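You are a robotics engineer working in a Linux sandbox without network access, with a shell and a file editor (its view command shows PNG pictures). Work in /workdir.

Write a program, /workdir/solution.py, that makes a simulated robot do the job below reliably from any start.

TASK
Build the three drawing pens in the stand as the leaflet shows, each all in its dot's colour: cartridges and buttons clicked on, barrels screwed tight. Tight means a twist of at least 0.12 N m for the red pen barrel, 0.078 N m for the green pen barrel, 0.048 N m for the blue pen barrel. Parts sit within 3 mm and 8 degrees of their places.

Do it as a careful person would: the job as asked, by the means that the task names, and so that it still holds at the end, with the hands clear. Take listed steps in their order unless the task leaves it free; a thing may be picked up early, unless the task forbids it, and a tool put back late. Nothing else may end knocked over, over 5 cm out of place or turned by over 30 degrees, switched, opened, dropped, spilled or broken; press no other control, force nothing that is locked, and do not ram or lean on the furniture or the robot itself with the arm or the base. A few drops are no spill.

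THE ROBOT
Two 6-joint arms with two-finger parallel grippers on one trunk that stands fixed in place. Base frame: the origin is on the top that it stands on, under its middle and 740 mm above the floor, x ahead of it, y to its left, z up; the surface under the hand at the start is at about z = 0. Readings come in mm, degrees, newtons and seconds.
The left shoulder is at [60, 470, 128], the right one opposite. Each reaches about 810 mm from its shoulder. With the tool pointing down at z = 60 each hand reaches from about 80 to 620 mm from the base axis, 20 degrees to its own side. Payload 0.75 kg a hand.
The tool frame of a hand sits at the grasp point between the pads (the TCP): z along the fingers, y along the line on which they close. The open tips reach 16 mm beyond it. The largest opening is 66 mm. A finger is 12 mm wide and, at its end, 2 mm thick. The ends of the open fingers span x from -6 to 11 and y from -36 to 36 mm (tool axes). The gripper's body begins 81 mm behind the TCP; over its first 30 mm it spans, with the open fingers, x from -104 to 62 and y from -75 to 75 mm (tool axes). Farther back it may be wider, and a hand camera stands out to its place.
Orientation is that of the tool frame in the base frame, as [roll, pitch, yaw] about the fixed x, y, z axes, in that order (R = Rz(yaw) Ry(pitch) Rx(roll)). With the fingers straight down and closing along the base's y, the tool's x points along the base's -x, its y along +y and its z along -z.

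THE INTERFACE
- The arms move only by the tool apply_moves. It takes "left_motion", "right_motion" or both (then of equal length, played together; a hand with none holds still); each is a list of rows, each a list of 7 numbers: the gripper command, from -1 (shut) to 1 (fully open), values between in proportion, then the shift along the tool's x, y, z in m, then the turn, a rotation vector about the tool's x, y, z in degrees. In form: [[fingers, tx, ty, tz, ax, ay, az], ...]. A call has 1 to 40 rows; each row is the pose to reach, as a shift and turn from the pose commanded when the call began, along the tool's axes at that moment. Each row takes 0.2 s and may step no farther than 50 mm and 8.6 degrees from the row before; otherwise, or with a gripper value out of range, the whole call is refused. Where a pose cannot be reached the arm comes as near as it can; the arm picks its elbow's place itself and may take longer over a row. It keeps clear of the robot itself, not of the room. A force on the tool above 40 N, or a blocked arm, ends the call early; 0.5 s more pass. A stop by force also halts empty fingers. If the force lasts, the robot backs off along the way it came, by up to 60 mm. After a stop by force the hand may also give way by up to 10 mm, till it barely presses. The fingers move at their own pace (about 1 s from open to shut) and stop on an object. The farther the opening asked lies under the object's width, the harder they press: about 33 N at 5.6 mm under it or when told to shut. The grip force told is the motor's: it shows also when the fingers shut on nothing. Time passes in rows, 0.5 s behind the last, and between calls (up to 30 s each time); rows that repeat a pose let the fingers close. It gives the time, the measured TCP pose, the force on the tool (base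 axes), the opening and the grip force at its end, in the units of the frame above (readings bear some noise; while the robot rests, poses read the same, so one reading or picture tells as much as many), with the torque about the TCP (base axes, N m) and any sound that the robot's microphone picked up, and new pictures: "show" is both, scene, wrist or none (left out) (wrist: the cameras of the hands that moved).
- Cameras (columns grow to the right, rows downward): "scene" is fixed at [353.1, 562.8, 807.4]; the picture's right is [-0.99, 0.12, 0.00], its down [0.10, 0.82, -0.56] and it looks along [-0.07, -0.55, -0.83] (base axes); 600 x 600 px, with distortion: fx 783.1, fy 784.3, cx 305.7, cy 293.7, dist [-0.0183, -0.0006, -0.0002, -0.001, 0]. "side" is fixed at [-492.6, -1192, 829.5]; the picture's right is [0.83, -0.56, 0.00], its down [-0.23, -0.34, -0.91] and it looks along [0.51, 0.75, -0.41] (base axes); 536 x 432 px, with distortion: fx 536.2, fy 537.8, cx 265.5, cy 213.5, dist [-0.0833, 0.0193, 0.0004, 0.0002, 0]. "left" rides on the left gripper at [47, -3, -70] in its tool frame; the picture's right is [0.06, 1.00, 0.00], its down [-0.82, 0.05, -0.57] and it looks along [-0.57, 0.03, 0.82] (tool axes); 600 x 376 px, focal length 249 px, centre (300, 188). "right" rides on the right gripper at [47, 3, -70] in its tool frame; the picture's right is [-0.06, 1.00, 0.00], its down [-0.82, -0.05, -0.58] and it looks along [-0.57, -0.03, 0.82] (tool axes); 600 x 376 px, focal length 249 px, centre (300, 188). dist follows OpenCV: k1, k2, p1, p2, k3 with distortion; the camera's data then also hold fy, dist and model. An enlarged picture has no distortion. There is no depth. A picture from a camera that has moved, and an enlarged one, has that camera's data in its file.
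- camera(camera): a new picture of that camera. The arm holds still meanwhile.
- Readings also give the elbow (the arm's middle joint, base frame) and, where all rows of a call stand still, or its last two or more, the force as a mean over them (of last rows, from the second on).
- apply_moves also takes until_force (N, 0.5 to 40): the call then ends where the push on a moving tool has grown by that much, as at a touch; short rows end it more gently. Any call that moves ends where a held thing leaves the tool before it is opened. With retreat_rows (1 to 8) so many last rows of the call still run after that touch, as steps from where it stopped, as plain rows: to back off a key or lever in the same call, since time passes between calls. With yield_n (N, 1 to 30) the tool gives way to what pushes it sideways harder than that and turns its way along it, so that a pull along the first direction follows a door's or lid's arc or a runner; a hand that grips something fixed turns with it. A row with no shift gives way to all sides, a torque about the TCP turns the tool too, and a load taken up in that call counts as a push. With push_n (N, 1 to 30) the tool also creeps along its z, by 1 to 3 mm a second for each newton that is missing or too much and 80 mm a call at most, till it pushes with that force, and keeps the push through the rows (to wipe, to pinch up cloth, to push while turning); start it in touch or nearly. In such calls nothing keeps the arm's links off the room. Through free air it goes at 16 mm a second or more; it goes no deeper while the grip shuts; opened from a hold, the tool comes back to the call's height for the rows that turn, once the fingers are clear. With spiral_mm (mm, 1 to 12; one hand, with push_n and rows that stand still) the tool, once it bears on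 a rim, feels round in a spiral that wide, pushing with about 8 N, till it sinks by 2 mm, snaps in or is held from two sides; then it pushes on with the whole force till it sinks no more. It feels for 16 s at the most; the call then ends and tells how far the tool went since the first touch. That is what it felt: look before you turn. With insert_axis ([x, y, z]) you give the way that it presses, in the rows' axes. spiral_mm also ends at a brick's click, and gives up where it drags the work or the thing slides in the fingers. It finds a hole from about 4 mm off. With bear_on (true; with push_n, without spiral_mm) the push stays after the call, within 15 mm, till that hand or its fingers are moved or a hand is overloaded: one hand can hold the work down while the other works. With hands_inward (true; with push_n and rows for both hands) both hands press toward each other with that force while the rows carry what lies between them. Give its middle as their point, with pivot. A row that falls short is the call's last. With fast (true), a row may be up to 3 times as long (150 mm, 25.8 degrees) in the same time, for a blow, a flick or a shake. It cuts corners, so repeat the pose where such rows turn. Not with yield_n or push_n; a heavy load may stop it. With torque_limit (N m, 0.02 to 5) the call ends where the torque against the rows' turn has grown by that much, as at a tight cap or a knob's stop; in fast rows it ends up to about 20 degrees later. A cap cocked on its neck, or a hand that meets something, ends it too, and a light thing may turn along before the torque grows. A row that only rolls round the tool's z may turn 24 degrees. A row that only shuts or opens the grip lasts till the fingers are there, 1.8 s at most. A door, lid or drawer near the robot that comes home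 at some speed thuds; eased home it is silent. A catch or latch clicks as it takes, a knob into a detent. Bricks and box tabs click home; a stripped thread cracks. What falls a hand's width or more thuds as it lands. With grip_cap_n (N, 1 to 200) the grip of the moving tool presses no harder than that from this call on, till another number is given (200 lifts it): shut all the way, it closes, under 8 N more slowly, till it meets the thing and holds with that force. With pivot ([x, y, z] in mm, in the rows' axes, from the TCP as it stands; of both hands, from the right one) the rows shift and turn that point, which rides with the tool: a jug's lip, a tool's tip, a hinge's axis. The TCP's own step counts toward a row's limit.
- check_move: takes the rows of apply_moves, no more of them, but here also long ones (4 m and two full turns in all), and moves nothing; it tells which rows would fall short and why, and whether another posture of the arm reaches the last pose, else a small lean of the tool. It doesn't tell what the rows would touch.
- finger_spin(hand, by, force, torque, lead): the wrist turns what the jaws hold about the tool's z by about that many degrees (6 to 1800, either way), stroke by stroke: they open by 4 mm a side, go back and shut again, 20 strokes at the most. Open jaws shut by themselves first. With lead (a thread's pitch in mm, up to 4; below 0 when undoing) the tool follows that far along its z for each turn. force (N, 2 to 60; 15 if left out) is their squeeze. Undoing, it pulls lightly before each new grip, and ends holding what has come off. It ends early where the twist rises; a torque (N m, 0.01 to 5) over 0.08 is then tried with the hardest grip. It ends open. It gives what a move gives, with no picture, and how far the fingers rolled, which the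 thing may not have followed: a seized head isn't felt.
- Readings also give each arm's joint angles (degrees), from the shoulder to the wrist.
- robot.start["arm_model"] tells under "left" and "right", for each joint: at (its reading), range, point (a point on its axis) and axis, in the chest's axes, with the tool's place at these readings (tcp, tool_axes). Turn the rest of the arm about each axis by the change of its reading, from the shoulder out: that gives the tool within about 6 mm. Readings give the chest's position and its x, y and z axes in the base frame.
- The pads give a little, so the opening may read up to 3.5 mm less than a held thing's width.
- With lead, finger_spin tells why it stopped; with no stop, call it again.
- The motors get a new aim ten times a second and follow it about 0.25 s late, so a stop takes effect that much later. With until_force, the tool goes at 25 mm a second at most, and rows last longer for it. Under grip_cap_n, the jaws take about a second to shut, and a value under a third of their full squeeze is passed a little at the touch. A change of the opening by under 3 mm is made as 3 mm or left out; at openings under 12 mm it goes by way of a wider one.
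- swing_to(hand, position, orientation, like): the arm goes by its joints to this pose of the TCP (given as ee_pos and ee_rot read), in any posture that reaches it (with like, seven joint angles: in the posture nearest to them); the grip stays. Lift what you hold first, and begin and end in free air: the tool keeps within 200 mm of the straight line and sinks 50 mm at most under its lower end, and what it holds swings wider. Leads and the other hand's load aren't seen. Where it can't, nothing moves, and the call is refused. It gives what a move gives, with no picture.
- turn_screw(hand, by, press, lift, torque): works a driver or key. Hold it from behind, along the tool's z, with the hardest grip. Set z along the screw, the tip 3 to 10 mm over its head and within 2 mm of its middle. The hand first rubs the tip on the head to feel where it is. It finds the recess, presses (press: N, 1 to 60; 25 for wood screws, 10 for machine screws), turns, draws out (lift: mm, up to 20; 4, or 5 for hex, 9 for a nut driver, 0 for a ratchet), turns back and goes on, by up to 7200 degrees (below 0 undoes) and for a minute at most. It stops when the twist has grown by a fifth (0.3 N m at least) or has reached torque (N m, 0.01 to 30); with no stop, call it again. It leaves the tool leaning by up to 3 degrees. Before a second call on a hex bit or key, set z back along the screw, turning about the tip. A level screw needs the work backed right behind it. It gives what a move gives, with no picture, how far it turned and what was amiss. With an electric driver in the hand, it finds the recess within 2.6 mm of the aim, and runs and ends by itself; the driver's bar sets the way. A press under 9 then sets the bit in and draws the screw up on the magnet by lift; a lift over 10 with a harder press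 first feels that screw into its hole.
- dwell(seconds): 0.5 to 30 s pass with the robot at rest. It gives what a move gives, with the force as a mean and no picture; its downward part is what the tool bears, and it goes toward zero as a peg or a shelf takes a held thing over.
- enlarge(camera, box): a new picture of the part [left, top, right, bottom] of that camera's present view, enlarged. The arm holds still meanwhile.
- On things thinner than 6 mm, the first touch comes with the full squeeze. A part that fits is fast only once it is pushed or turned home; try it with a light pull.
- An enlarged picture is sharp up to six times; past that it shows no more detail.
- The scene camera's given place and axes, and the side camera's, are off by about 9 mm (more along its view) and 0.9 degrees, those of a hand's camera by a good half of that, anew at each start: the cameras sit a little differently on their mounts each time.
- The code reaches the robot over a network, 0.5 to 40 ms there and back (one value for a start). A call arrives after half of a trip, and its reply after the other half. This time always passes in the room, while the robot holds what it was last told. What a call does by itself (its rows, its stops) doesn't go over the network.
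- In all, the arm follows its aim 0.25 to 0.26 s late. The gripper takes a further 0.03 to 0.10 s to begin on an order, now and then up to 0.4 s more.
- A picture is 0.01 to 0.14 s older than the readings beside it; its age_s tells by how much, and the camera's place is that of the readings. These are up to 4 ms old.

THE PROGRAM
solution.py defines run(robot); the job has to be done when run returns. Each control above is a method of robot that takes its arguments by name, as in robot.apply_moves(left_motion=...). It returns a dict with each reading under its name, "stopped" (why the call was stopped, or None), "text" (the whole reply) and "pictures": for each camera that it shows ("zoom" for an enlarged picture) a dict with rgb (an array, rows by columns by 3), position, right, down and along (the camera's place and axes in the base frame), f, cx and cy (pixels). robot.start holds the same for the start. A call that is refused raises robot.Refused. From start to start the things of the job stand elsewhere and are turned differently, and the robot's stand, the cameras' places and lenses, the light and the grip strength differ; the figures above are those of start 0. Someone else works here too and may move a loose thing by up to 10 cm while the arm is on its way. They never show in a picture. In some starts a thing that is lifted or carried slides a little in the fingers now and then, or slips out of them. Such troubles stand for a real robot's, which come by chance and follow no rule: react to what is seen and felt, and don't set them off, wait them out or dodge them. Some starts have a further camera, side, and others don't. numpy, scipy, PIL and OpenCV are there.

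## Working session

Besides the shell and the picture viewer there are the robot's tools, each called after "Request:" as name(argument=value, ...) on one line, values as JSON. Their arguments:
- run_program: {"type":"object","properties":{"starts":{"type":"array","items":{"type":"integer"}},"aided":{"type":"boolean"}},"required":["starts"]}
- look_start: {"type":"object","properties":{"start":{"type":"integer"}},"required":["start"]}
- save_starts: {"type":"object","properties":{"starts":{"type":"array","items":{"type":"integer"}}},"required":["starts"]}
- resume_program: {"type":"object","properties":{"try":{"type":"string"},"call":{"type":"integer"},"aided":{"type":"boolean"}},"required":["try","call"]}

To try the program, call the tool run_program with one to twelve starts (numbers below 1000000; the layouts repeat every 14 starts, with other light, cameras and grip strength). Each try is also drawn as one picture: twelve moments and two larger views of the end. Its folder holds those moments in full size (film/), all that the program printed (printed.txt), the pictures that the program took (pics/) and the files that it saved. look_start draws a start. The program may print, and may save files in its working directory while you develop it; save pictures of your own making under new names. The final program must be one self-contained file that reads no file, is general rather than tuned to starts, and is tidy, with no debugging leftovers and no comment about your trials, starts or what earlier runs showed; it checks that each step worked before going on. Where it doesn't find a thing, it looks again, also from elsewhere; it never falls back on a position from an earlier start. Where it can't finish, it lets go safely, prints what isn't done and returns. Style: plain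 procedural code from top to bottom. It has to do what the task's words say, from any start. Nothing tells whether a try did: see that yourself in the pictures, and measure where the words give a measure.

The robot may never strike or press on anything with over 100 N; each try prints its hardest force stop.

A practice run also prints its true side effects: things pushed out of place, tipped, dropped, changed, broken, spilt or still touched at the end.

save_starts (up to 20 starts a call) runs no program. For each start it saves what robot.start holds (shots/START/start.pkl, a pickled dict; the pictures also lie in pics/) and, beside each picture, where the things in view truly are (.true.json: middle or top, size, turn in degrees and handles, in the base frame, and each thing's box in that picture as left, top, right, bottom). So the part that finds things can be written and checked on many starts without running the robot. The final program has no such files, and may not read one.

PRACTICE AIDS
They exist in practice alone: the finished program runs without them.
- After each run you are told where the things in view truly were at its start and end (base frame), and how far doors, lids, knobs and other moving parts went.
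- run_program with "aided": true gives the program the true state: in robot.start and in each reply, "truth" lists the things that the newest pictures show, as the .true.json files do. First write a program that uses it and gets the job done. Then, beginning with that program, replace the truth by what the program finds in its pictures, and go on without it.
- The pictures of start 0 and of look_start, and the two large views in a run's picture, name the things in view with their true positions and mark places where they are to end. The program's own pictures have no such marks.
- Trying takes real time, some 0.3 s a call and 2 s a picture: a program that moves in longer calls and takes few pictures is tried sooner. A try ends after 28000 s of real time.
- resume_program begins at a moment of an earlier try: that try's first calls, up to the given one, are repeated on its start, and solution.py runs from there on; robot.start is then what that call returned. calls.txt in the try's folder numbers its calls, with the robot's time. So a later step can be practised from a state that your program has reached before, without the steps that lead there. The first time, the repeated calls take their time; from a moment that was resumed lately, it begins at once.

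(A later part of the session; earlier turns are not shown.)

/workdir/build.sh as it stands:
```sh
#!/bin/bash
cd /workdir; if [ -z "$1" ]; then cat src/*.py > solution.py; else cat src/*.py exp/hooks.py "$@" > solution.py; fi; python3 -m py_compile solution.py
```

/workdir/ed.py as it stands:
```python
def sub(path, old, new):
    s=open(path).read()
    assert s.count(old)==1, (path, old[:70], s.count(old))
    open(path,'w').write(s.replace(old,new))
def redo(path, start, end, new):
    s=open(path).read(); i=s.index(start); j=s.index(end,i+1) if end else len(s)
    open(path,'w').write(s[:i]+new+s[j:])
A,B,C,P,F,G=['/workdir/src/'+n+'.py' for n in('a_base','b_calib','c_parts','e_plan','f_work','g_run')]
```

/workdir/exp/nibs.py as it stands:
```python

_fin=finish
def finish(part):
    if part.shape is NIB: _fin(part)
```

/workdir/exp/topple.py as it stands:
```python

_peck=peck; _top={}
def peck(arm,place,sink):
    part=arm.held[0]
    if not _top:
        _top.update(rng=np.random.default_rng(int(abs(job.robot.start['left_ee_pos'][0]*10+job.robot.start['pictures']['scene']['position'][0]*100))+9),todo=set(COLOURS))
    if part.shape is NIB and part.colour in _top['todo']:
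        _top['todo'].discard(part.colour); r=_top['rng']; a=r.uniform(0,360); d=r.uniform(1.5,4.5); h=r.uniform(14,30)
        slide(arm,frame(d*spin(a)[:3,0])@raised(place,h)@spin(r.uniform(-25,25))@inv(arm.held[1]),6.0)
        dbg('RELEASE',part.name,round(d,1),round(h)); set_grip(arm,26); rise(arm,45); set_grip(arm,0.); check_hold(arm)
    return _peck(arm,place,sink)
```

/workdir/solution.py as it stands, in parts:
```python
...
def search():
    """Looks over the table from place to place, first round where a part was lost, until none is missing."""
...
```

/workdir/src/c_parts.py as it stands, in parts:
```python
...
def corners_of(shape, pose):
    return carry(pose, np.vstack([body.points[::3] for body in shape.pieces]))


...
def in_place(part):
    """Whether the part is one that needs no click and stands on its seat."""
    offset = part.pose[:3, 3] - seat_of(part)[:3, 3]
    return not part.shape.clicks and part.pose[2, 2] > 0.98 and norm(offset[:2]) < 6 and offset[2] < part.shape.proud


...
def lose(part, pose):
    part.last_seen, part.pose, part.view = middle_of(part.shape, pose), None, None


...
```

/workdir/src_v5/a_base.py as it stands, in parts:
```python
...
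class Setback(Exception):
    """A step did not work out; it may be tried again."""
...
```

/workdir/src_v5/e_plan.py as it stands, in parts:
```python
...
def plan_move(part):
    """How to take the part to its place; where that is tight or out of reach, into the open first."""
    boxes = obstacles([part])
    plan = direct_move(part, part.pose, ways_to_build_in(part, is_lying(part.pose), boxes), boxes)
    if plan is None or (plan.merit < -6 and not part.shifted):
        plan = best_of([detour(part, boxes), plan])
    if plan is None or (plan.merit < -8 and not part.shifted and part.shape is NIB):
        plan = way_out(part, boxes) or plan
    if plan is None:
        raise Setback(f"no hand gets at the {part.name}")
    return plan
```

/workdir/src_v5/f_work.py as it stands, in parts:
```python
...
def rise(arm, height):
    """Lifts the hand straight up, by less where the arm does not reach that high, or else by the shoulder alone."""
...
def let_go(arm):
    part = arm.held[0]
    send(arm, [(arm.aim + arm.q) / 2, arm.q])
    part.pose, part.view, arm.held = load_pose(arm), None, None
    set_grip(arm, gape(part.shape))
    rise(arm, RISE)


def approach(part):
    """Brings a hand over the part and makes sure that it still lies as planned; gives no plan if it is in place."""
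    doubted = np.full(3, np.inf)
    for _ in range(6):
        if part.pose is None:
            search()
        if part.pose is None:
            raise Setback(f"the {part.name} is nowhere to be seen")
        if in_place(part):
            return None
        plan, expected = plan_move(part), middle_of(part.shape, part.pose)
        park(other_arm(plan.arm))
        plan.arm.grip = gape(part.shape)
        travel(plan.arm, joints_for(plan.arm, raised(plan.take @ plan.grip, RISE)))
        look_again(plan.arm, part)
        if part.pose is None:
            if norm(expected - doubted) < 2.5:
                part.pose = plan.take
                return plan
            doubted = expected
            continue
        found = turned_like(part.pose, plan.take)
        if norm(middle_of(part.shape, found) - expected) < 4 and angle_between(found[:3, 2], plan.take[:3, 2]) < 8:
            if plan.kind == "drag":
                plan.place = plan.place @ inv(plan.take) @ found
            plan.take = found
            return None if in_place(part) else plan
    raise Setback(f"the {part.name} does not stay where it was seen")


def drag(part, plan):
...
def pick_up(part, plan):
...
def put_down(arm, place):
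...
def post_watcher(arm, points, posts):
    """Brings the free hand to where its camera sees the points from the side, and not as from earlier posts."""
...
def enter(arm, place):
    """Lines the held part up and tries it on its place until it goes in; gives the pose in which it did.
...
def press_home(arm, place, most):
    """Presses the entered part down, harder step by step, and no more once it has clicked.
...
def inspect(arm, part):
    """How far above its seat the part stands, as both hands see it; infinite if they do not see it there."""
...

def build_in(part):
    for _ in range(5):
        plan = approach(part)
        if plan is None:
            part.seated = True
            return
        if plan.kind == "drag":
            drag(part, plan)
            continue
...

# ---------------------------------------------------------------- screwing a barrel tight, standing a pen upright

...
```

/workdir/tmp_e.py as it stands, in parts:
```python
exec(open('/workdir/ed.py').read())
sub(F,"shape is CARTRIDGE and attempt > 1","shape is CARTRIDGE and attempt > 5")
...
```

```bash
cd /workdir && python3 - <<'EOF'
exec(open('/workdir/ed.py').read())
sub(F,'''    """Brings a hand over the part and makes sure that it still lies as planned; gives no plan if it is in place."""
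''','''    """Brings a hand over the part and makes sure that it still lies as planned; gives the plan."""
''')
sub(F,'''        if in_place(part):
            return None
        plan, expected''','''        plan, expected''')
sub(F,'''            return None if in_place(part) else plan
''','''            return plan
''')
s=open(F).read()
a=s.index('def build_in(part):'); b=s.index('# ---------------------------------------------------------------- screwing')
s=s[:a]+'''def fetch(part):
    """Gets the part into a hand as it has to be held to go on, unless it stands in its place; gives the plan."""
    for _ in range(5):
        plan = approach(part)
        if in_place(part):
            return plan
        if plan.kind == "drag":
            drag(part, plan)
            continue
        pick_up(part, plan)
        if plan.kind == "build":
            return plan
        put_down(plan.arm, plan.place)
    raise Setback(f"the {part.name} cannot be taken the right way")


def put_on(arm, place):
    """Enters the held part and presses it home; one that does not click is lifted off and tried again, harder."""
    part = arm.held[0]
    part.begun = True
    for extra in (0, 3, 9):
        press_home(arm, enter(arm, place), part.shape.push + extra)
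        if part.seated or not part.shape.clicks:
            return let_go(arm)
        rise(arm, part.shape.lead_in + 16)
    raise Setback(f"the {part.name} does not click")


def build_in(part):
    plan = fetch(part)
    if plan.arm.held is None:
        post_watcher(plan.arm, corners_of(part.shape, part.pose), [])
    else:
        put_on(plan.arm, plan.place)
    height = inspect(plan.arm, part)
    if not part.shape.clicks and height >= part.shape.proud:
        if np.isinf(height):
            lose(part, part.pose)
        raise Setback(f"the {part.name} is not in its place")
    part.seated = True


'''+s[b:]
open(F,'w').write(s)
EOF
grep -n "in_place\|begun" src/*.py; cat exp/drops.py
```

```text
src/c_parts.py:86:def in_place(part):
src/c_parts.py:163:        other.begun and other.colour == part.colour and other.shape.seat < part.shape.seat)]))
src/c_parts.py:242:    places += [raised(seat_of(part), rise) for rise in (0, 4, 8) if part.begun]
src/c_parts.py:243:    if part.begun and shape is NIB:
src/f_work.py:76:    rise(arm, RISE + 20 * (shape is BARREL and part.begun))
src/f_work.py:98:    pen = [part for part in job.parts.values() if part.begun and norm(seat_of(part)[:2, 3] - centre[:2]) < 20]
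src/f_work.py:342:        if in_place(part):
src/f_work.py:357:    part.begun = True
src/f_work.py:399:    boxes = obstacles([other for other in job.parts.values() if other.begun and other.colour == part.colour])
src/g_run.py:66:                                              view=None, last_seen=None, shifted=False, begun=False, seated=False,
_follow=follow; _todo={}
def follow(arm,path,*a,**k):
    if not _todo:
        rng=np.random.default_rng(int(abs(job.robot.start['left_ee_pos'][0]*10+job.robot.start['pictures']['scene']['position'][0]*100)))
        _todo['rng']=rng
        for s in SHAPES: _todo[COLOURS[rng.integers(3)],s.kind]=rng.uniform(0,1)
    if arm.held is not None and _key(arm.held[0]) in _todo and len(path)>8:
        i=max(1,int(_todo.pop(_key(arm.held[0]))*len(path)))
        _follow(arm,path[:i],*a,**k)
        dbg('RELEASE',arm.held[0].name,np.round(middle_of(arm.held[0].shape,tool_pose(arm)@arm.held[1])))
        set_grip(arm,26); set_grip(arm,0.); check_hold(arm)
        return _follow(arm,path[i-1:],*a,**k)
    return _follow(arm,path,*a,**k)
```

```bash
cd /workdir && python3 - <<'EOF'
exec(open('/workdir/ed.py').read())
sub(F,'''            return let_go(arm)
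''','''            let_go(arm)
            return
''')
EOF
./build.sh exp/nibs.py exp/topple.py && awk 'length>120' src/*.py
```

```text
(no output)
```

Request:
run_program(starts=[110,112,114,120,121,122,123,124], aided=true)

```text
start 110: the program ran to its end; ended at 658 s after 286 calls; force stops 0; side effects: none; picture: runs/043_start110/film.png
truly, at the start (base frame, mm): red nib unit middle [490.0, 245.0, 20.0], turned 179.0 degrees; green nib unit middle [439.0, 18.0, 20.0], turned -167.0 degrees; blue nib unit middle [272.0, 64.0, 20.0], turned -41.0 degrees; red ink cartridge middle [395.0, 210.0, 40.0], turned -90.0 degrees; red pen barrel middle [395.0, -130.0, 55.0], turned -90.0 degrees; red end button middle [447.0, -295.0, 20.0], turned -47.0 degrees; green ink cartridge middle [395.0, 320.0, 40.0], turned -90.0 degrees; green pen barrel middle [395.0, -185.0, 55.0], turned -90.0 degrees; green end button middle [439.0, 108.0, 20.0], turned 3.0 degrees; blue ink cartridge middle [395.0, 265.0, 40.0], turned -90.0 degrees; blue pen barrel middle [395.0, -240.0, 55.0], turned -90.0 degrees; blue end button middle [477.0, -200.0, 20.0], turned 103.0 degrees; pen stand middle [345.0, 40.0, 30.0], turned -90.0 degrees
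truly, at the end (base frame, mm): red nib unit middle [353.0, 100.0, 47.0], turned 29.0 degrees; green nib unit middle [353.0, 40.0, 47.0], turned 30.0 degrees; blue nib unit middle [353.0, -20.0, 47.0], turned -90.0 degrees; red ink cartridge middle [395.0, 210.0, 40.0], turned -90.0 degrees; red pen barrel middle [395.0, -130.0, 55.0], turned -90.0 degrees; red end button middle [447.0, -295.0, 20.0], turned -47.0 degrees; green ink cartridge middle [395.0, 320.0, 40.0], turned -90.0 degrees; green pen barrel middle [395.0, -185.0, 55.0], turned -90.0 degrees; green end button middle [439.0, 108.0, 20.0], turned 3.0 degrees; blue ink cartridge middle [395.0, 265.0, 40.0], turned -90.0 degrees; blue pen barrel middle [395.0, -240.0, 55.0], turned -90.0 degrees; blue end button middle [477.0, -200.0, 20.0], turned 103.0 degrees
the red nib unit left the fingers
the green nib unit left the fingers
the blue nib unit left the fingers
Not built in: red cartridge, green cartridge, blue cartridge, red barrel, green barrel, blue barrel, red button, green button, blue button

start 112: the program ran to its end; ended at 701 s after 305 calls; force stops 0; side effects: none; picture: runs/043_start112/film.png
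truly, at the start (base frame, mm): red nib unit middle [450.0, 75.0, 20.0], turned 11.0 degrees; green nib unit middle [465.0, 19.0, 20.0], turned 137.0 degrees; blue nib unit middle [239.0, 184.0, 20.0], turned 83.0 degrees; red ink cartridge middle [395.0, 210.0, 40.0], turned -90.0 degrees; red pen barrel middle [395.0, -130.0, 55.0], turned -90.0 degrees; red end button middle [470.0, -221.0, 20.0], turned 113.0 degrees; green ink cartridge middle [395.0, 320.0, 40.0], turned -90.0 degrees; green pen barrel middle [395.0, -185.0, 55.0], turned -90.0 degrees; green end button middle [395.0, -101.0, 20.0], turned 107.0 degrees; blue ink cartridge middle [395.0, 265.0, 40.0], turned -90.0 degrees; blue pen barrel middle [395.0, -240.0, 55.0], turned -90.0 degrees; blue end button middle [432.0, -294.0, 20.0], turned 47.0 degrees; pen stand middle [345.0, 40.0, 30.0], turned -90.0 degrees
truly, at the end (base frame, mm): red nib unit middle [353.0, 100.0, 47.0], turned -150.0 degrees; green nib unit middle [353.0, 40.0, 47.0], turned 30.0 degrees; blue nib unit middle [353.0, -20.0, 47.0], turned -87.0 degrees; red ink cartridge middle [395.0, 210.0, 40.0], turned -90.0 degrees; red pen barrel middle [395.0, -130.0, 55.0], turned -90.0 degrees; red end button middle [470.0, -221.0, 20.0], turned 113.0 degrees; green ink cartridge middle [395.0, 320.0, 40.0], turned -90.0 degrees; green pen barrel middle [395.0, -185.0, 55.0], turned -90.0 degrees; green end button middle [395.0, -101.0, 20.0], turned 107.0 degrees; blue ink cartridge middle [395.0, 265.0, 40.0], turned -90.0 degrees; blue pen barrel middle [395.0, -240.0, 55.0], turned -90.0 degrees; blue end button middle [432.0, -294.0, 20.0], turned 47.0 degrees
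the red nib unit left the fingers
the green nib unit left the fingers
the blue nib unit left the fingers
Not built in: red cartridge, green cartridge, blue cartridge, red barrel, green barrel, blue barrel, red button, green button, blue button

start 114: the program ran to its end; ended at 702 s after 310 calls; force stops 0; side effects: none; picture: runs/043_start114/film.png
truly, at the start (base frame, mm): red nib unit middle [432.0, 145.0, 20.0], turned -61.0 degrees; green nib unit middle [444.0, -8.0, 20.0], turned -51.0 degrees; blue nib unit middle [358.0, 292.0, 20.0], turned -102.0 degrees; red ink cartridge middle [395.0, 210.0, 40.0], turned -90.0 degrees; red pen barrel middle [395.0, -130.0, 55.0], turned -90.0 degrees; red end button middle [438.0, -284.0, 20.0], turned -98.0 degrees; green ink cartridge middle [395.0, 320.0, 40.0], turned -90.0 degrees; green pen barrel middle [395.0, -185.0, 55.0], turned -90.0 degrees; green end button middle [448.0, -54.0, 20.0], turned -60.0 degrees; blue ink cartridge middle [395.0, 265.0, 40.0], turned -90.0 degrees; blue pen barrel middle [395.0, -240.0, 55.0], turned -90.0 degrees; blue end button middle [349.0, -242.0, 20.0], turned -50.0 degrees; pen stand middle [345.0, 40.0, 30.0], turned -90.0 degrees; pen parts board middle [345.0, 40.0, 19.0], turned -90.0 degrees; drawing pen set leaflet middle [610.0, 40.0, 133.0], turned -90.0 degrees
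truly, at the end (base frame, mm): red nib unit middle [353.0, 100.0, 47.0], turned -28.0 degrees; green nib unit middle [353.0, 40.0, 47.0], turned -31.0 degrees; blue nib unit middle [353.0, -20.0, 47.0], turned -30.0 degrees; red ink cartridge middle [395.0, 210.0, 40.0], turned -90.0 degrees; red pen barrel middle [395.0, -130.0, 55.0], turned -90.0 degrees; red end button middle [438.0, -284.0, 20.0], turned -98.0 degrees; green ink cartridge middle [395.0, 320.0, 40.0], turned -90.0 degrees; green pen barrel middle [395.0, -185.0, 55.0], turned -90.0 degrees; green end button middle [448.0, -54.0, 20.0], turned -60.0 degrees; blue ink cartridge middle [395.0, 265.0, 40.0], turned -90.0 degrees; blue pen barrel middle [395.0, -240.0, 55.0], turned -90.0 degrees; blue end button middle [349.0, -242.0, 20.0], turned -50.0 degrees
the red nib unit left the fingers
the green nib unit left the fingers
the blue nib unit left the fingers
Not built in: red cartridge, green cartridge, blue cartridge, red barrel, green barrel, blue barrel, red button, green button, blue button

start 120: the program ran to its end; ended at 661 s after 292 calls; force stops 0; side effects: none; picture: runs/043_start120/film.png
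truly, at the start (base frame, mm): red nib unit middle [277.0, 109.0, 20.0], turned -87.0 degrees; green nib unit middle [461.0, 297.0, 20.0], turned -40.0 degrees; blue nib unit middle [196.0, 372.0, 20.0], turned -17.0 degrees; red ink cartridge middle [395.0, 260.0, 40.0], turned -90.0 degrees; red pen barrel middle [395.0, -80.0, 55.0], turned -90.0 degrees; red end button middle [209.0, -150.0, 20.0], turned 63.0 degrees; green ink cartridge middle [395.0, 370.0, 40.0], turned -90.0 degrees; green pen barrel middle [395.0, -135.0, 55.0], turned -90.0 degrees; green end button middle [493.0, 122.0, 20.0], turned 89.0 degrees; blue ink cartridge middle [395.0, 315.0, 40.0], turned -90.0 degrees; blue pen barrel middle [395.0, -190.0, 55.0], turned -90.0 degrees; blue end button middle [365.0, -264.0, 7.0], turned 179.0 degrees
truly, at the end (base frame, mm): red nib unit middle [353.0, 150.0, 47.0], turned -151.0 degrees; green nib unit middle [353.0, 90.0, 47.0], turned 150.0 degrees; blue nib unit middle [353.0, 30.0, 47.0], turned 30.0 degrees; red ink cartridge middle [395.0, 260.0, 40.0], turned -90.0 degrees; red pen barrel middle [395.0, -80.0, 55.0], turned -90.0 degrees; red end button middle [209.0, -150.0, 20.0], turned 63.0 degrees; green ink cartridge middle [395.0, 370.0, 40.0], turned -90.0 degrees; green pen barrel middle [395.0, -135.0, 55.0], turned -90.0 degrees; green end button middle [493.0, 122.0, 20.0], turned 89.0 degrees; blue ink cartridge middle [395.0, 315.0, 40.0], turned -90.0 degrees; blue pen barrel middle [395.0, -190.0, 55.0], turned -90.0 degrees; blue end button middle [365.0, -264.0, 7.0], turned 179.0 degrees
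the red nib unit left the fingers
the green nib unit left the fingers
the blue nib unit left the fingers
Not built in: red cartridge, green cartridge, blue cartridge, red barrel, green barrel, blue barrel, red button, green button, blue button

start 121: the program ran to its end; ended at 669 s after 304 calls; force stops 0; side effects: none; picture: runs/043_start121/film.png
truly, at the start (base frame, mm): red nib unit middle [472.0, 93.0, 20.0], turned -20.0 degrees; green nib unit middle [410.0, 145.0, 20.0], turned -59.0 degrees; blue nib unit middle [256.0, 78.0, 20.0], turned 162.0 degrees; red ink cartridge middle [395.0, 210.0, 40.0], turned -90.0 degrees; red pen barrel middle [395.0, -130.0, 55.0], turned -90.0 degrees; red end button middle [385.0, -296.0, 20.0], turned 77.0 degrees; green ink cartridge middle [395.0, 320.0, 40.0], turned -90.0 degrees; green pen barrel middle [395.0, -185.0, 55.0], turned -90.0 degrees; green end button middle [284.0, -101.0, 20.0], turned 83.0 degrees; blue ink cartridge middle [395.0, 265.0, 40.0], turned -90.0 degrees; blue pen barrel middle [395.0, -240.0, 55.0], turned -90.0 degrees; blue end button middle [257.0, -228.0, 20.0], turned 161.0 degrees; pen stand middle [345.0, 40.0, 30.0], turned -90.0 degrees; pen parts board middle [345.0, 40.0, 19.0], turned -90.0 degrees
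truly, at the end (base frame, mm): red nib unit middle [353.0, 100.0, 47.0], turned -150.0 degrees; green nib unit middle [353.0, 40.0, 47.0], turned 31.0 degrees; blue nib unit middle [353.0, -20.0, 47.0], turned 31.0 degrees; red ink cartridge middle [395.0, 210.0, 40.0], turned -90.0 degrees; red pen barrel middle [395.0, -130.0, 55.0], turned -90.0 degrees; red end button middle [385.0, -296.0, 20.0], turned 77.0 degrees; green ink cartridge middle [395.0, 320.0, 40.0], turned -90.0 degrees; green pen barrel middle [395.0, -185.0, 55.0], turned -90.0 degrees; green end button middle [284.0, -101.0, 20.0], turned 83.0 degrees; blue ink cartridge middle [395.0, 265.0, 40.0], turned -90.0 degrees; blue pen barrel middle [395.0, -240.0, 55.0], turned -90.0 degrees; blue end button middle [257.0, -228.0, 20.0], turned 162.0 degrees
the red nib unit left the fingers
the green nib unit left the fingers
the blue nib unit left the fingers
Not built in: red cartridge, green cartridge, blue cartridge, red barrel, green barrel, blue barrel, red button, green button, blue button

start 122: the program ran to its end; ended at 699 s after 329 calls; force stops 0; side effects: none; picture: runs/043_start122/film.png
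truly, at the start (base frame, mm): red nib unit middle [304.0, 177.0, 20.0], turned 167.0 degrees; green nib unit middle [279.0, 87.0, 20.0], turned -136.0 degrees; blue nib unit middle [431.0, 310.0, 20.0], turned 100.0 degrees; red ink cartridge middle [395.0, 210.0, 40.0], turned -90.0 degrees; red pen barrel middle [395.0, -130.0, 55.0], turned -90.0 degrees; red end button middle [459.0, -292.0, 20.0], turned -100.0 degrees; green ink cartridge middle [395.0, 320.0, 40.0], turned -90.0 degrees; green pen barrel middle [395.0, -185.0, 55.0], turned -90.0 degrees; green end button middle [457.0, 57.0, 20.0], turned 146.0 degrees; blue ink cartridge middle [395.0, 265.0, 40.0], turned -90.0 degrees; blue pen barrel middle [395.0, -240.0, 55.0], turned -90.0 degrees; blue end button middle [204.0, -167.0, 20.0], turned 161.0 degrees
truly, at the end (base frame, mm): red nib unit middle [353.0, 100.0, 47.0], turned 30.0 degrees; green nib unit middle [353.0, 40.0, 47.0], turned 151.0 degrees; blue nib unit middle [353.0, -20.0, 47.0], turned 90.0 degrees; red ink cartridge middle [395.0, 210.0, 40.0], turned -90.0 degrees; red pen barrel middle [395.0, -130.0, 55.0], turned -90.0 degrees; red end button middle [459.0, -292.0, 20.0], turned -100.0 degrees; green ink cartridge middle [395.0, 320.0, 40.0], turned -90.0 degrees; green pen barrel middle [395.0, -185.0, 55.0], turned -90.0 degrees; green end button middle [457.0, 57.0, 20.0], turned 146.0 degrees; blue ink cartridge middle [395.0, 265.0, 40.0], turned -90.0 degrees; blue pen barrel middle [395.0, -240.0, 55.0], turned -90.0 degrees; blue end button middle [204.0, -167.0, 20.0], turned 161.0 degrees
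the red nib unit left the fingers
the green nib unit left the fingers
the blue nib unit left the fingers
Not built in: red cartridge, green cartridge, blue cartridge, red barrel, green barrel, blue barrel, red button, green button, blue button

start 123: the program ran to its end; ended at 827 s after 399 calls; force stops 0; side effects: none; picture: runs/043_start123/film.png
truly, at the start (base frame, mm): red nib unit middle [456.0, 100.0, 20.0], turned 168.0 degrees; green nib unit middle [351.0, -111.0, 20.0], turned 131.0 degrees; blue nib unit middle [458.0, 297.0, 20.0], turned -135.0 degrees; red ink cartridge middle [395.0, 210.0, 40.0], turned -90.0 degrees; red pen barrel middle [395.0, -130.0, 55.0], turned -90.0 degrees; red end button middle [228.0, -287.0, 20.0], turned 13.0 degrees; green ink cartridge middle [395.0, 320.0, 40.0], turned -90.0 degrees; green pen barrel middle [395.0, -185.0, 55.0], turned -90.0 degrees; green end button middle [277.0, -95.0, 20.0], turned -147.0 degrees; blue ink cartridge middle [395.0, 265.0, 40.0], turned -90.0 degrees; blue pen barrel middle [395.0, -240.0, 55.0], turned -90.0 degrees; blue end button middle [426.0, -276.0, 20.0], turned -73.0 degrees; pen stand middle [345.0, 40.0, 30.0], turned -90.0 degrees; pen parts board middle [345.0, 40.0, 19.0], turned -90.0 degrees; drawing pen set leaflet middle [610.0, 40.0, 133.0], turned -90.0 degrees
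truly, at the end (base frame, mm): red nib unit middle [353.0, 100.0, 47.0], turned -151.0 degrees; green nib unit middle [353.0, 40.0, 47.0], turned -30.0 degrees; blue nib unit middle [353.0, -20.0, 47.0], turned -91.0 degrees; red ink cartridge middle [395.0, 210.0, 40.0], turned -90.0 degrees; red pen barrel middle [395.0, -130.0, 55.0], turned -90.0 degrees; red end button middle [228.0, -287.0, 20.0], turned 13.0 degrees; green ink cartridge middle [395.0, 320.0, 40.0], turned -90.0 degrees; green pen barrel middle [395.0, -185.0, 55.0], turned -90.0 degrees; green end button middle [277.0, -95.0, 20.0], turned -147.0 degrees; blue ink cartridge middle [395.0, 265.0, 40.0], turned -90.0 degrees; blue pen barrel middle [395.0, -240.0, 55.0], turned -90.0 degrees; blue end button middle [426.0, -276.0, 20.0], turned -73.0 degrees
the red nib unit left the fingers
the left arm cannot follow a straight line there
the blue nib unit left the fingers
Not built in: red cartridge, green cartridge, blue cartridge, red barrel, green barrel, blue barrel, red button, green button, blue button

start 124: the program ran to its end; ended at 645 s after 263 calls; force stops 0; side effects: none; picture: runs/043_start124/film.png
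truly, at the start (base frame, mm): red nib unit middle [490.0, 245.0, 20.0], turned 179.0 degrees; green nib unit middle [439.0, 18.0, 20.0], turned -167.0 degrees; blue nib unit middle [272.0, 64.0, 20.0], turned -41.0 degrees; red ink cartridge middle [395.0, 210.0, 40.0], turned -90.0 degrees; red pen barrel middle [395.0, -130.0, 55.0], turned -90.0 degrees; red end button middle [447.0, -295.0, 20.0], turned -47.0 degrees; green ink cartridge middle [395.0, 320.0, 40.0], turned -90.0 degrees; green pen barrel middle [395.0, -185.0, 55.0], turned -90.0 degrees; green end button middle [439.0, 108.0, 20.0], turned 3.0 degrees; blue ink cartridge middle [395.0, 265.0, 40.0], turned -90.0 degrees; blue pen barrel middle [395.0, -240.0, 55.0], turned -90.0 degrees; blue end button middle [477.0, -200.0, 20.0], turned 103.0 degrees; pen stand middle [345.0, 40.0, 30.0], turned -90.0 degrees; pen parts board middle [345.0, 40.0, 19.0], turned -90.0 degrees
truly, at the end (base frame, mm): red nib unit middle [353.0, 100.0, 47.0], turned -150.0 degrees; green nib unit middle [353.0, 40.0, 47.0], turned -150.0 degrees; blue nib unit middle [353.0, -20.0, 47.0], turned -91.0 degrees; red ink cartridge middle [395.0, 210.0, 40.0], turned -90.0 degrees; red pen barrel middle [395.0, -130.0, 55.0], turned -90.0 degrees; red end button middle [447.0, -295.0, 20.0], turned -47.0 degrees; green ink cartridge middle [395.0, 320.0, 40.0], turned -90.0 degrees; green pen barrel middle [395.0, -185.0, 55.0], turned -90.0 degrees; green end button middle [439.0, 108.0, 20.0], turned 3.0 degrees; blue ink cartridge middle [395.0, 265.0, 40.0], turned -90.0 degrees; blue pen barrel middle [395.0, -240.0, 55.0], turned -90.0 degrees; blue end button middle [477.0, -200.0, 20.0], turned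 103.0 degrees
the red nib unit left the fingers
the green nib unit left the fingers
the blue nib unit left the fingers
Not built in: red cartridge, green cartridge, blue cartridge, red barrel, green barrel, blue barrel, red button, green button, blue button
```

```bash
cd /workdir; for s in 110 112 114 120 121 122 123 124; do echo == $s; grep -v '^   \[' runs/043_start$s/log.txt | awk '/BEGIN/{n++} n>=4' | grep -v 'rest\|hand \|post\|BEGIN' | cut -c1-120 | sed 's/^\[[0-9]* t[0-9]*\] *//' | awk '{printf "%s | ", substr($0,1,46)} /DONE/{print ""}'; done; grep -v '^   \[' runs/043_start123/log.txt | grep -B12 -A12 'straight line' | cut -c1-190
```

```text
== 110
searched, missing [] | plan red nib unit left build merit -1.4 tilt 4 | picked 15.9 | peck IN n 5 [ 0.  -0.5  7. ] [ 0.4 -0.2] | press False n 4 [-0.2  0.4 -0. ] [0.6 0.3] | pen red nib unit o [ 7.7 60.  39.1] mid [ 7.8  | inspect 0.1 | DONE red nib unit | 
plan green nib unit left build merit -4.6 tilt | picked 15.9 | peck IN n 8 [-0.4  0.3  2.9] [ 0.3 -0.8] | press False n 4 [-0.   0.3  0.2] [-0.5 -0.7] | pen green nib unit o [ 8.2  0.  39. ] mid [ 8. | inspect -0.0 | DONE green nib unit | 
plan blue nib unit right build merit -4.5 tilt | plan blue nib unit right build merit -4.5 tilt | pen blue nib unit o [  8.3 -60.   39. ] mid [  | inspect -0.0 | DONE blue nib unit | 
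== 112
searched, missing [] | plan red nib unit right build merit -4.6 tilt  | picked 15.9 | peck IN n 7 [-0.  -0.2  3.7] [0.2 0.6] | press False n 11 [0.6 0.3 3.7] [-0.8  0.6] | pen red nib unit o [ 8.4 60.8 39.2] mid [ 8.4  | inspect 0.2 | DONE red nib unit | 
plan green nib unit right build merit -7.8 til | pen green nib unit o [ 8.2  0.2 39. ] mid [ 8. | inspect 0.0 | DONE green nib unit | 
plan blue nib unit right build merit -4.5 tilt | picked 15.9 | peck IN n 5 [-0.5 -0.2  6.4] [-0.1  1. ] | press False n 6 [ 0.1 -0.  -1.4] [-0.3  0.4] | pen blue nib unit o [  8.1 -60.   39.1] mid [  | inspect 0.1 | DONE blue nib unit | 
== 114
searched, missing [] | plan red nib unit left build merit -4.6 tilt 4 | picked 15.5 | handy [  0.  -0.   0.   0.   0. 180.] | peck IN n 5 [-0.2  0.3  5.9] [ 0.2 -1.2] | press False n 4 [-0.1  0.4  1.1] [-0.5 -0. ] | pen red nib unit o [ 8.3 60.3 38.8] mid [ 8.2  | inspect -0.2 | DONE red nib unit | 
plan green nib unit right build merit -4.7 til | picked 15.8 | peck rim n 9 [0.5 1.  8.7] [-1.   0.8] | peck IN n 6 [-0.2 -0.   4.6] [-0.3  1.1] | press False n 4 [-0.2 -0.4  1. ] [-0.3  0.3] | pen green nib unit o [ 8.  -0.1 39. ] mid [ 7. | inspect 0.0 | DONE green nib unit | 
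plan blue nib unit right build merit -7.6 tilt | pen blue nib unit o [  8.4 -59.9  38.9] mid [  | inspect -0.1 | DONE blue nib unit | 
== 120
searched, missing [] | plan red nib unit left build merit -4.5 tilt 5 | picked 15.8 | peck IN n 4 [-0.2 -0.   3.5] [ 0.4 -1. ] | press False n 4 [-0.1 -0.1 -0.5] [-0.3 -0.5] | pen red nib unit o [ 8.1 60.1 39. ] mid [ 8.   | inspect -0.0 | DONE red nib unit | 
plan green nib unit left build merit -7.6 tilt | pen green nib unit o [ 8.3 -0.2 39. ] mid [ 8. | inspect 0.0 | DONE green nib unit | 
plan blue nib unit left build merit -4.5 tilt  | plan blue nib unit left build merit -4.5 tilt  | pen blue nib unit o [  7.6 -59.9  39. ] mid [  | inspect -0.0 | DONE blue nib unit | 
== 121
searched, missing [] | plan red nib unit left build merit -8.0 tilt 5 | pen red nib unit o [ 8.  59.9 39. ] mid [ 8.1  | inspect 0.0 | DONE red nib unit | 
plan green nib unit left build merit -8.3 tilt | picked 15.8 | peck IN n 6 [0.1 0.6 6.2] [-0.3 -1. ] | press False n 4 [ 0.2  0.3 -0.5] [-0.7 -0.7] | pen green nib unit o [ 8.1  0.1 38.9] mid [ 8. | inspect -0.1 | DONE green nib unit | 
plan blue nib unit right build merit -2.7 tilt | picked 15.8 | peck IN n 5 [0.6 0.9 7.1] [-0.8  0.9] | press False n 4 [ 0.5 -0.2 -0.1] [-0.2  0. ] | pen blue nib unit o [  8.1 -59.9  39. ] mid [  | inspect 0.0 | DONE blue nib unit | 
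== 122
searched, missing [] | plan red nib unit left build merit -4.5 tilt 5 | picked 15.9 | peck IN n 4 [ 0.1 -0.4  6.5] [0.9 0. ] | press False n 4 [-0.4  0.2 -0.3] [0.6 0.3] | pen red nib unit o [ 7.8 60.2 39. ] mid [ 7.8  | inspect 0.0 | DONE red nib unit | 
plan green nib unit left build merit -4.6 tilt | picked 15.7 | peck IN n 5 [0.  0.4 3.2] [-0.1 -1.2] | press False n 4 [0.3 0.1 0.5] [-0.8 -0.7] | pen green nib unit o [ 8.2  0.2 38.9] mid [ 8. | inspect -0.1 | DONE green nib unit | 
plan blue nib unit right build merit -4.6 tilt | picked 15.7 | peck IN n 6 [0.1 0.  4.2] [-0.2  1.2] | press False n 4 [-0.1 -0.4  2. ] [-0.6  0.9] | pen blue nib unit o [  8.1 -60.1  39. ] mid [  | inspect 0.0 | DONE blue nib unit | 
== 123
searched, missing [] | plan red nib unit left build merit -8.0 tilt 5 | picked 15.9 | peck IN n 4 [-0.3  1.   3.3] [ 0.2 -1.3] | press False n 4 [ 0.1  0.8 -0. ] [-0.8 -0.6] | pen red nib unit o [ 7.9 60.6 38.8] mid [ 7.9  | inspect -0.2 | DONE red nib unit | 
plan green nib unit left build merit -1.6 tilt | picked 15.9 | handy [  0.   0.   0.   0.   0. 180.] | handy [  0.   0.   0.   0.   0. 120.] | peck rim n 3 [ 0.4 -0.5  7.7] [-0.2 -0.7] | peck rim n 5 [-0.4  0.8  7.8] [ 0.  -0.6] | peck rim n 6 [0.4 1.  7.7] [ 0.3 -0.6] | peck IN n 7 [-0.5 -0.1  6.8] [ 0.1 -0.6] | press False n 4 [-0.1  0.6  0.6] [-0.1 -0.1] | pen green nib unit o [ 8.1  0.1 39. ] mid [ 8. | inspect 0.0 | DONE green nib unit | 
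plan blue nib unit right build merit -4.6 tilt | plan blue nib unit right build merit -4.6 tilt | picked 15.9 | peck IN n 8 [0.2 0.2 3.9] [-0.4  1. ] | press False n 4 [ 0.3 -0.4  0.4] [-0.8  0.7] | pen blue nib unit o [  8.5 -60.   39.1] mid [  | inspect 0.1 | DONE blue nib unit | 
== 124
searched, missing [] | plan red nib unit left build merit -7.8 tilt 5 | pen red nib unit o [ 8.2 60.4 38.9] mid [ 8.2  | inspect -0.1 | DONE red nib unit | 
plan green nib unit left build merit -8.3 tilt | pen green nib unit o [ 8.   0.2 39. ] mid [ 8. | inspect -0.0 | DONE green nib unit | 
plan blue nib unit right build merit -4.6 tilt | picked 15.8 | peck IN n 4 [ 0.  -0.1  3.1] [0.  1.2] | press False n 4 [0.2 0.2 0.2] [-0.7  0.7] | pen blue nib unit o [  8.2 -60.2  39.2] mid [  | inspect 0.2 | DONE blue nib unit | 
[130 t315] clear hand right
[132 t318] clear hand left
[135 t322] BEGIN green nib unit
[135 t322] plan green nib unit right shift merit -2.0 tilt 105 q [66. 45. 59. 11. 81. 78.] cpu 0.9
[139 t334]   rest green nib unit o [   0.8 -145.5   19.4] mid [   8.  -153.9   19.2] ax [ 37.1 -43.6] head -50 sc 142 sh [0.73 0.84] shift [ 0.  -0.  -0.1 -0.6]
[149 t346] picked 15.9
[155 t359] put down [-109.66   -3.76   19.5 ]
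[155 t359] plan green nib unit left build merit -1.7 tilt 45 q [-39.  48.  57. -43.  93. -64.] cpu 0.0
[160 t378]   rest green nib unit o [-106.8   -4.5   19.5] mid [-117.2   -0.8   19.6] ax [-53.9  19.5] head 160 sc 71 sh [0.79] shift [0.  0.1]
[167 t385] picked 15.9
[171 t403]   post [-0.18  0.94 -0.28] dist 191 cpu 0.6
[174 t404]   hand green nib unit o [ 7.8  0.3 85.3] mid [ 7.7  0.2 96.3] ax [-0.4 -0.3] head -146 sc 126 sh [0.85 0.8 ] shift [-0.1  0.2  0.1  0.1] cut [ 0.8  0.1 -0.2  0.2 -0.6  1. ] open 1
[174 t404] SETBACK in finish the left arm cannot follow a straight line there
[174 t404] clear hand right
[176 t407] clear hand left
[185 t431] put down [-111.57    7.07   19.5 ]
[185 t431] BEGIN blue nib unit
[185 t431] plan blue nib unit left shift merit -1.9 tilt 90 q [-68.  38.  71.  -1.  71.  92.] cpu 0.7
[188 t440]   rest blue nib unit o [108.  251.9  19.7] mid [115.9 259.6  19.5] ax [41. 40.] head 44 sc 201 sh [0.84 0.91] shift [ 0.  -0.  -0.5 -0.3]
[196 t449] picked 15.9
[203 t466] put down [-84.66 -46.24  19.5 ]
[203 t466] plan blue nib unit left build merit -2.1 tilt 45 q [-48.  28.  95. -57.  34. -97.] cpu 0.0
[207 t476]   rest blue nib unit o [-86.2 -45.7  19.5] mid [-96.6 -49.5  19.5] ax [-53.8 -19.6] head -160 sc 73 sh [0.79] shift [0.  0.1]
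[212 t483] picked 15.9
[217 t502]   post [ 0.91  0.32 -0.25] dist 189 cpu 0.8
```

```bash
cd /workdir && ./build.sh && awk 'length>120' solution.py; python3 - <<'EOF'
import ast,re
src=open('/workdir/solution.py').read(); tree=ast.parse(src)
names=[n.name for n in tree.body if isinstance(n,(ast.FunctionDef,ast.ClassDef))]
for n in tree.body:
    if isinstance(n,ast.Assign):
        for t in n.targets: names+=[x.id for x in ast.walk(t) if isinstance(x,ast.Name)]
print('unused:',[n for n in names if len(re.findall(r'\b'+n+r'\b',src))<2])
for f in ast.walk(tree):
    if isinstance(f,ast.FunctionDef):
        st={x.id for x in ast.walk(f) if isinstance(x,ast.Name) and isinstance(x.ctx,ast.Store)}|{a.arg for a in f.args.args}
        ld={x.id for x in ast.walk(f) if isinstance(x,ast.Name) and isinstance(x.ctx,ast.Load)}
        if st-ld-{'_'}: print(f.name,st-ld)
print([l for l in src.splitlines() if re.search(r'truth|open\(|pickle|dbg|start \d',l)])
EOF
python3 -m pyflakes solution.py 2>&1 | head; wc -l solution.py; cp solution.py solution_044.py; rm -rf src_v5; cp -r src src_v5; md5sum solution.py
```

```text
unused: []
[]
python3.13: No module named pyflakes
1880 solution.py
195b6d3c2b2206831f788bbd261aa8c9  solution.py
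```

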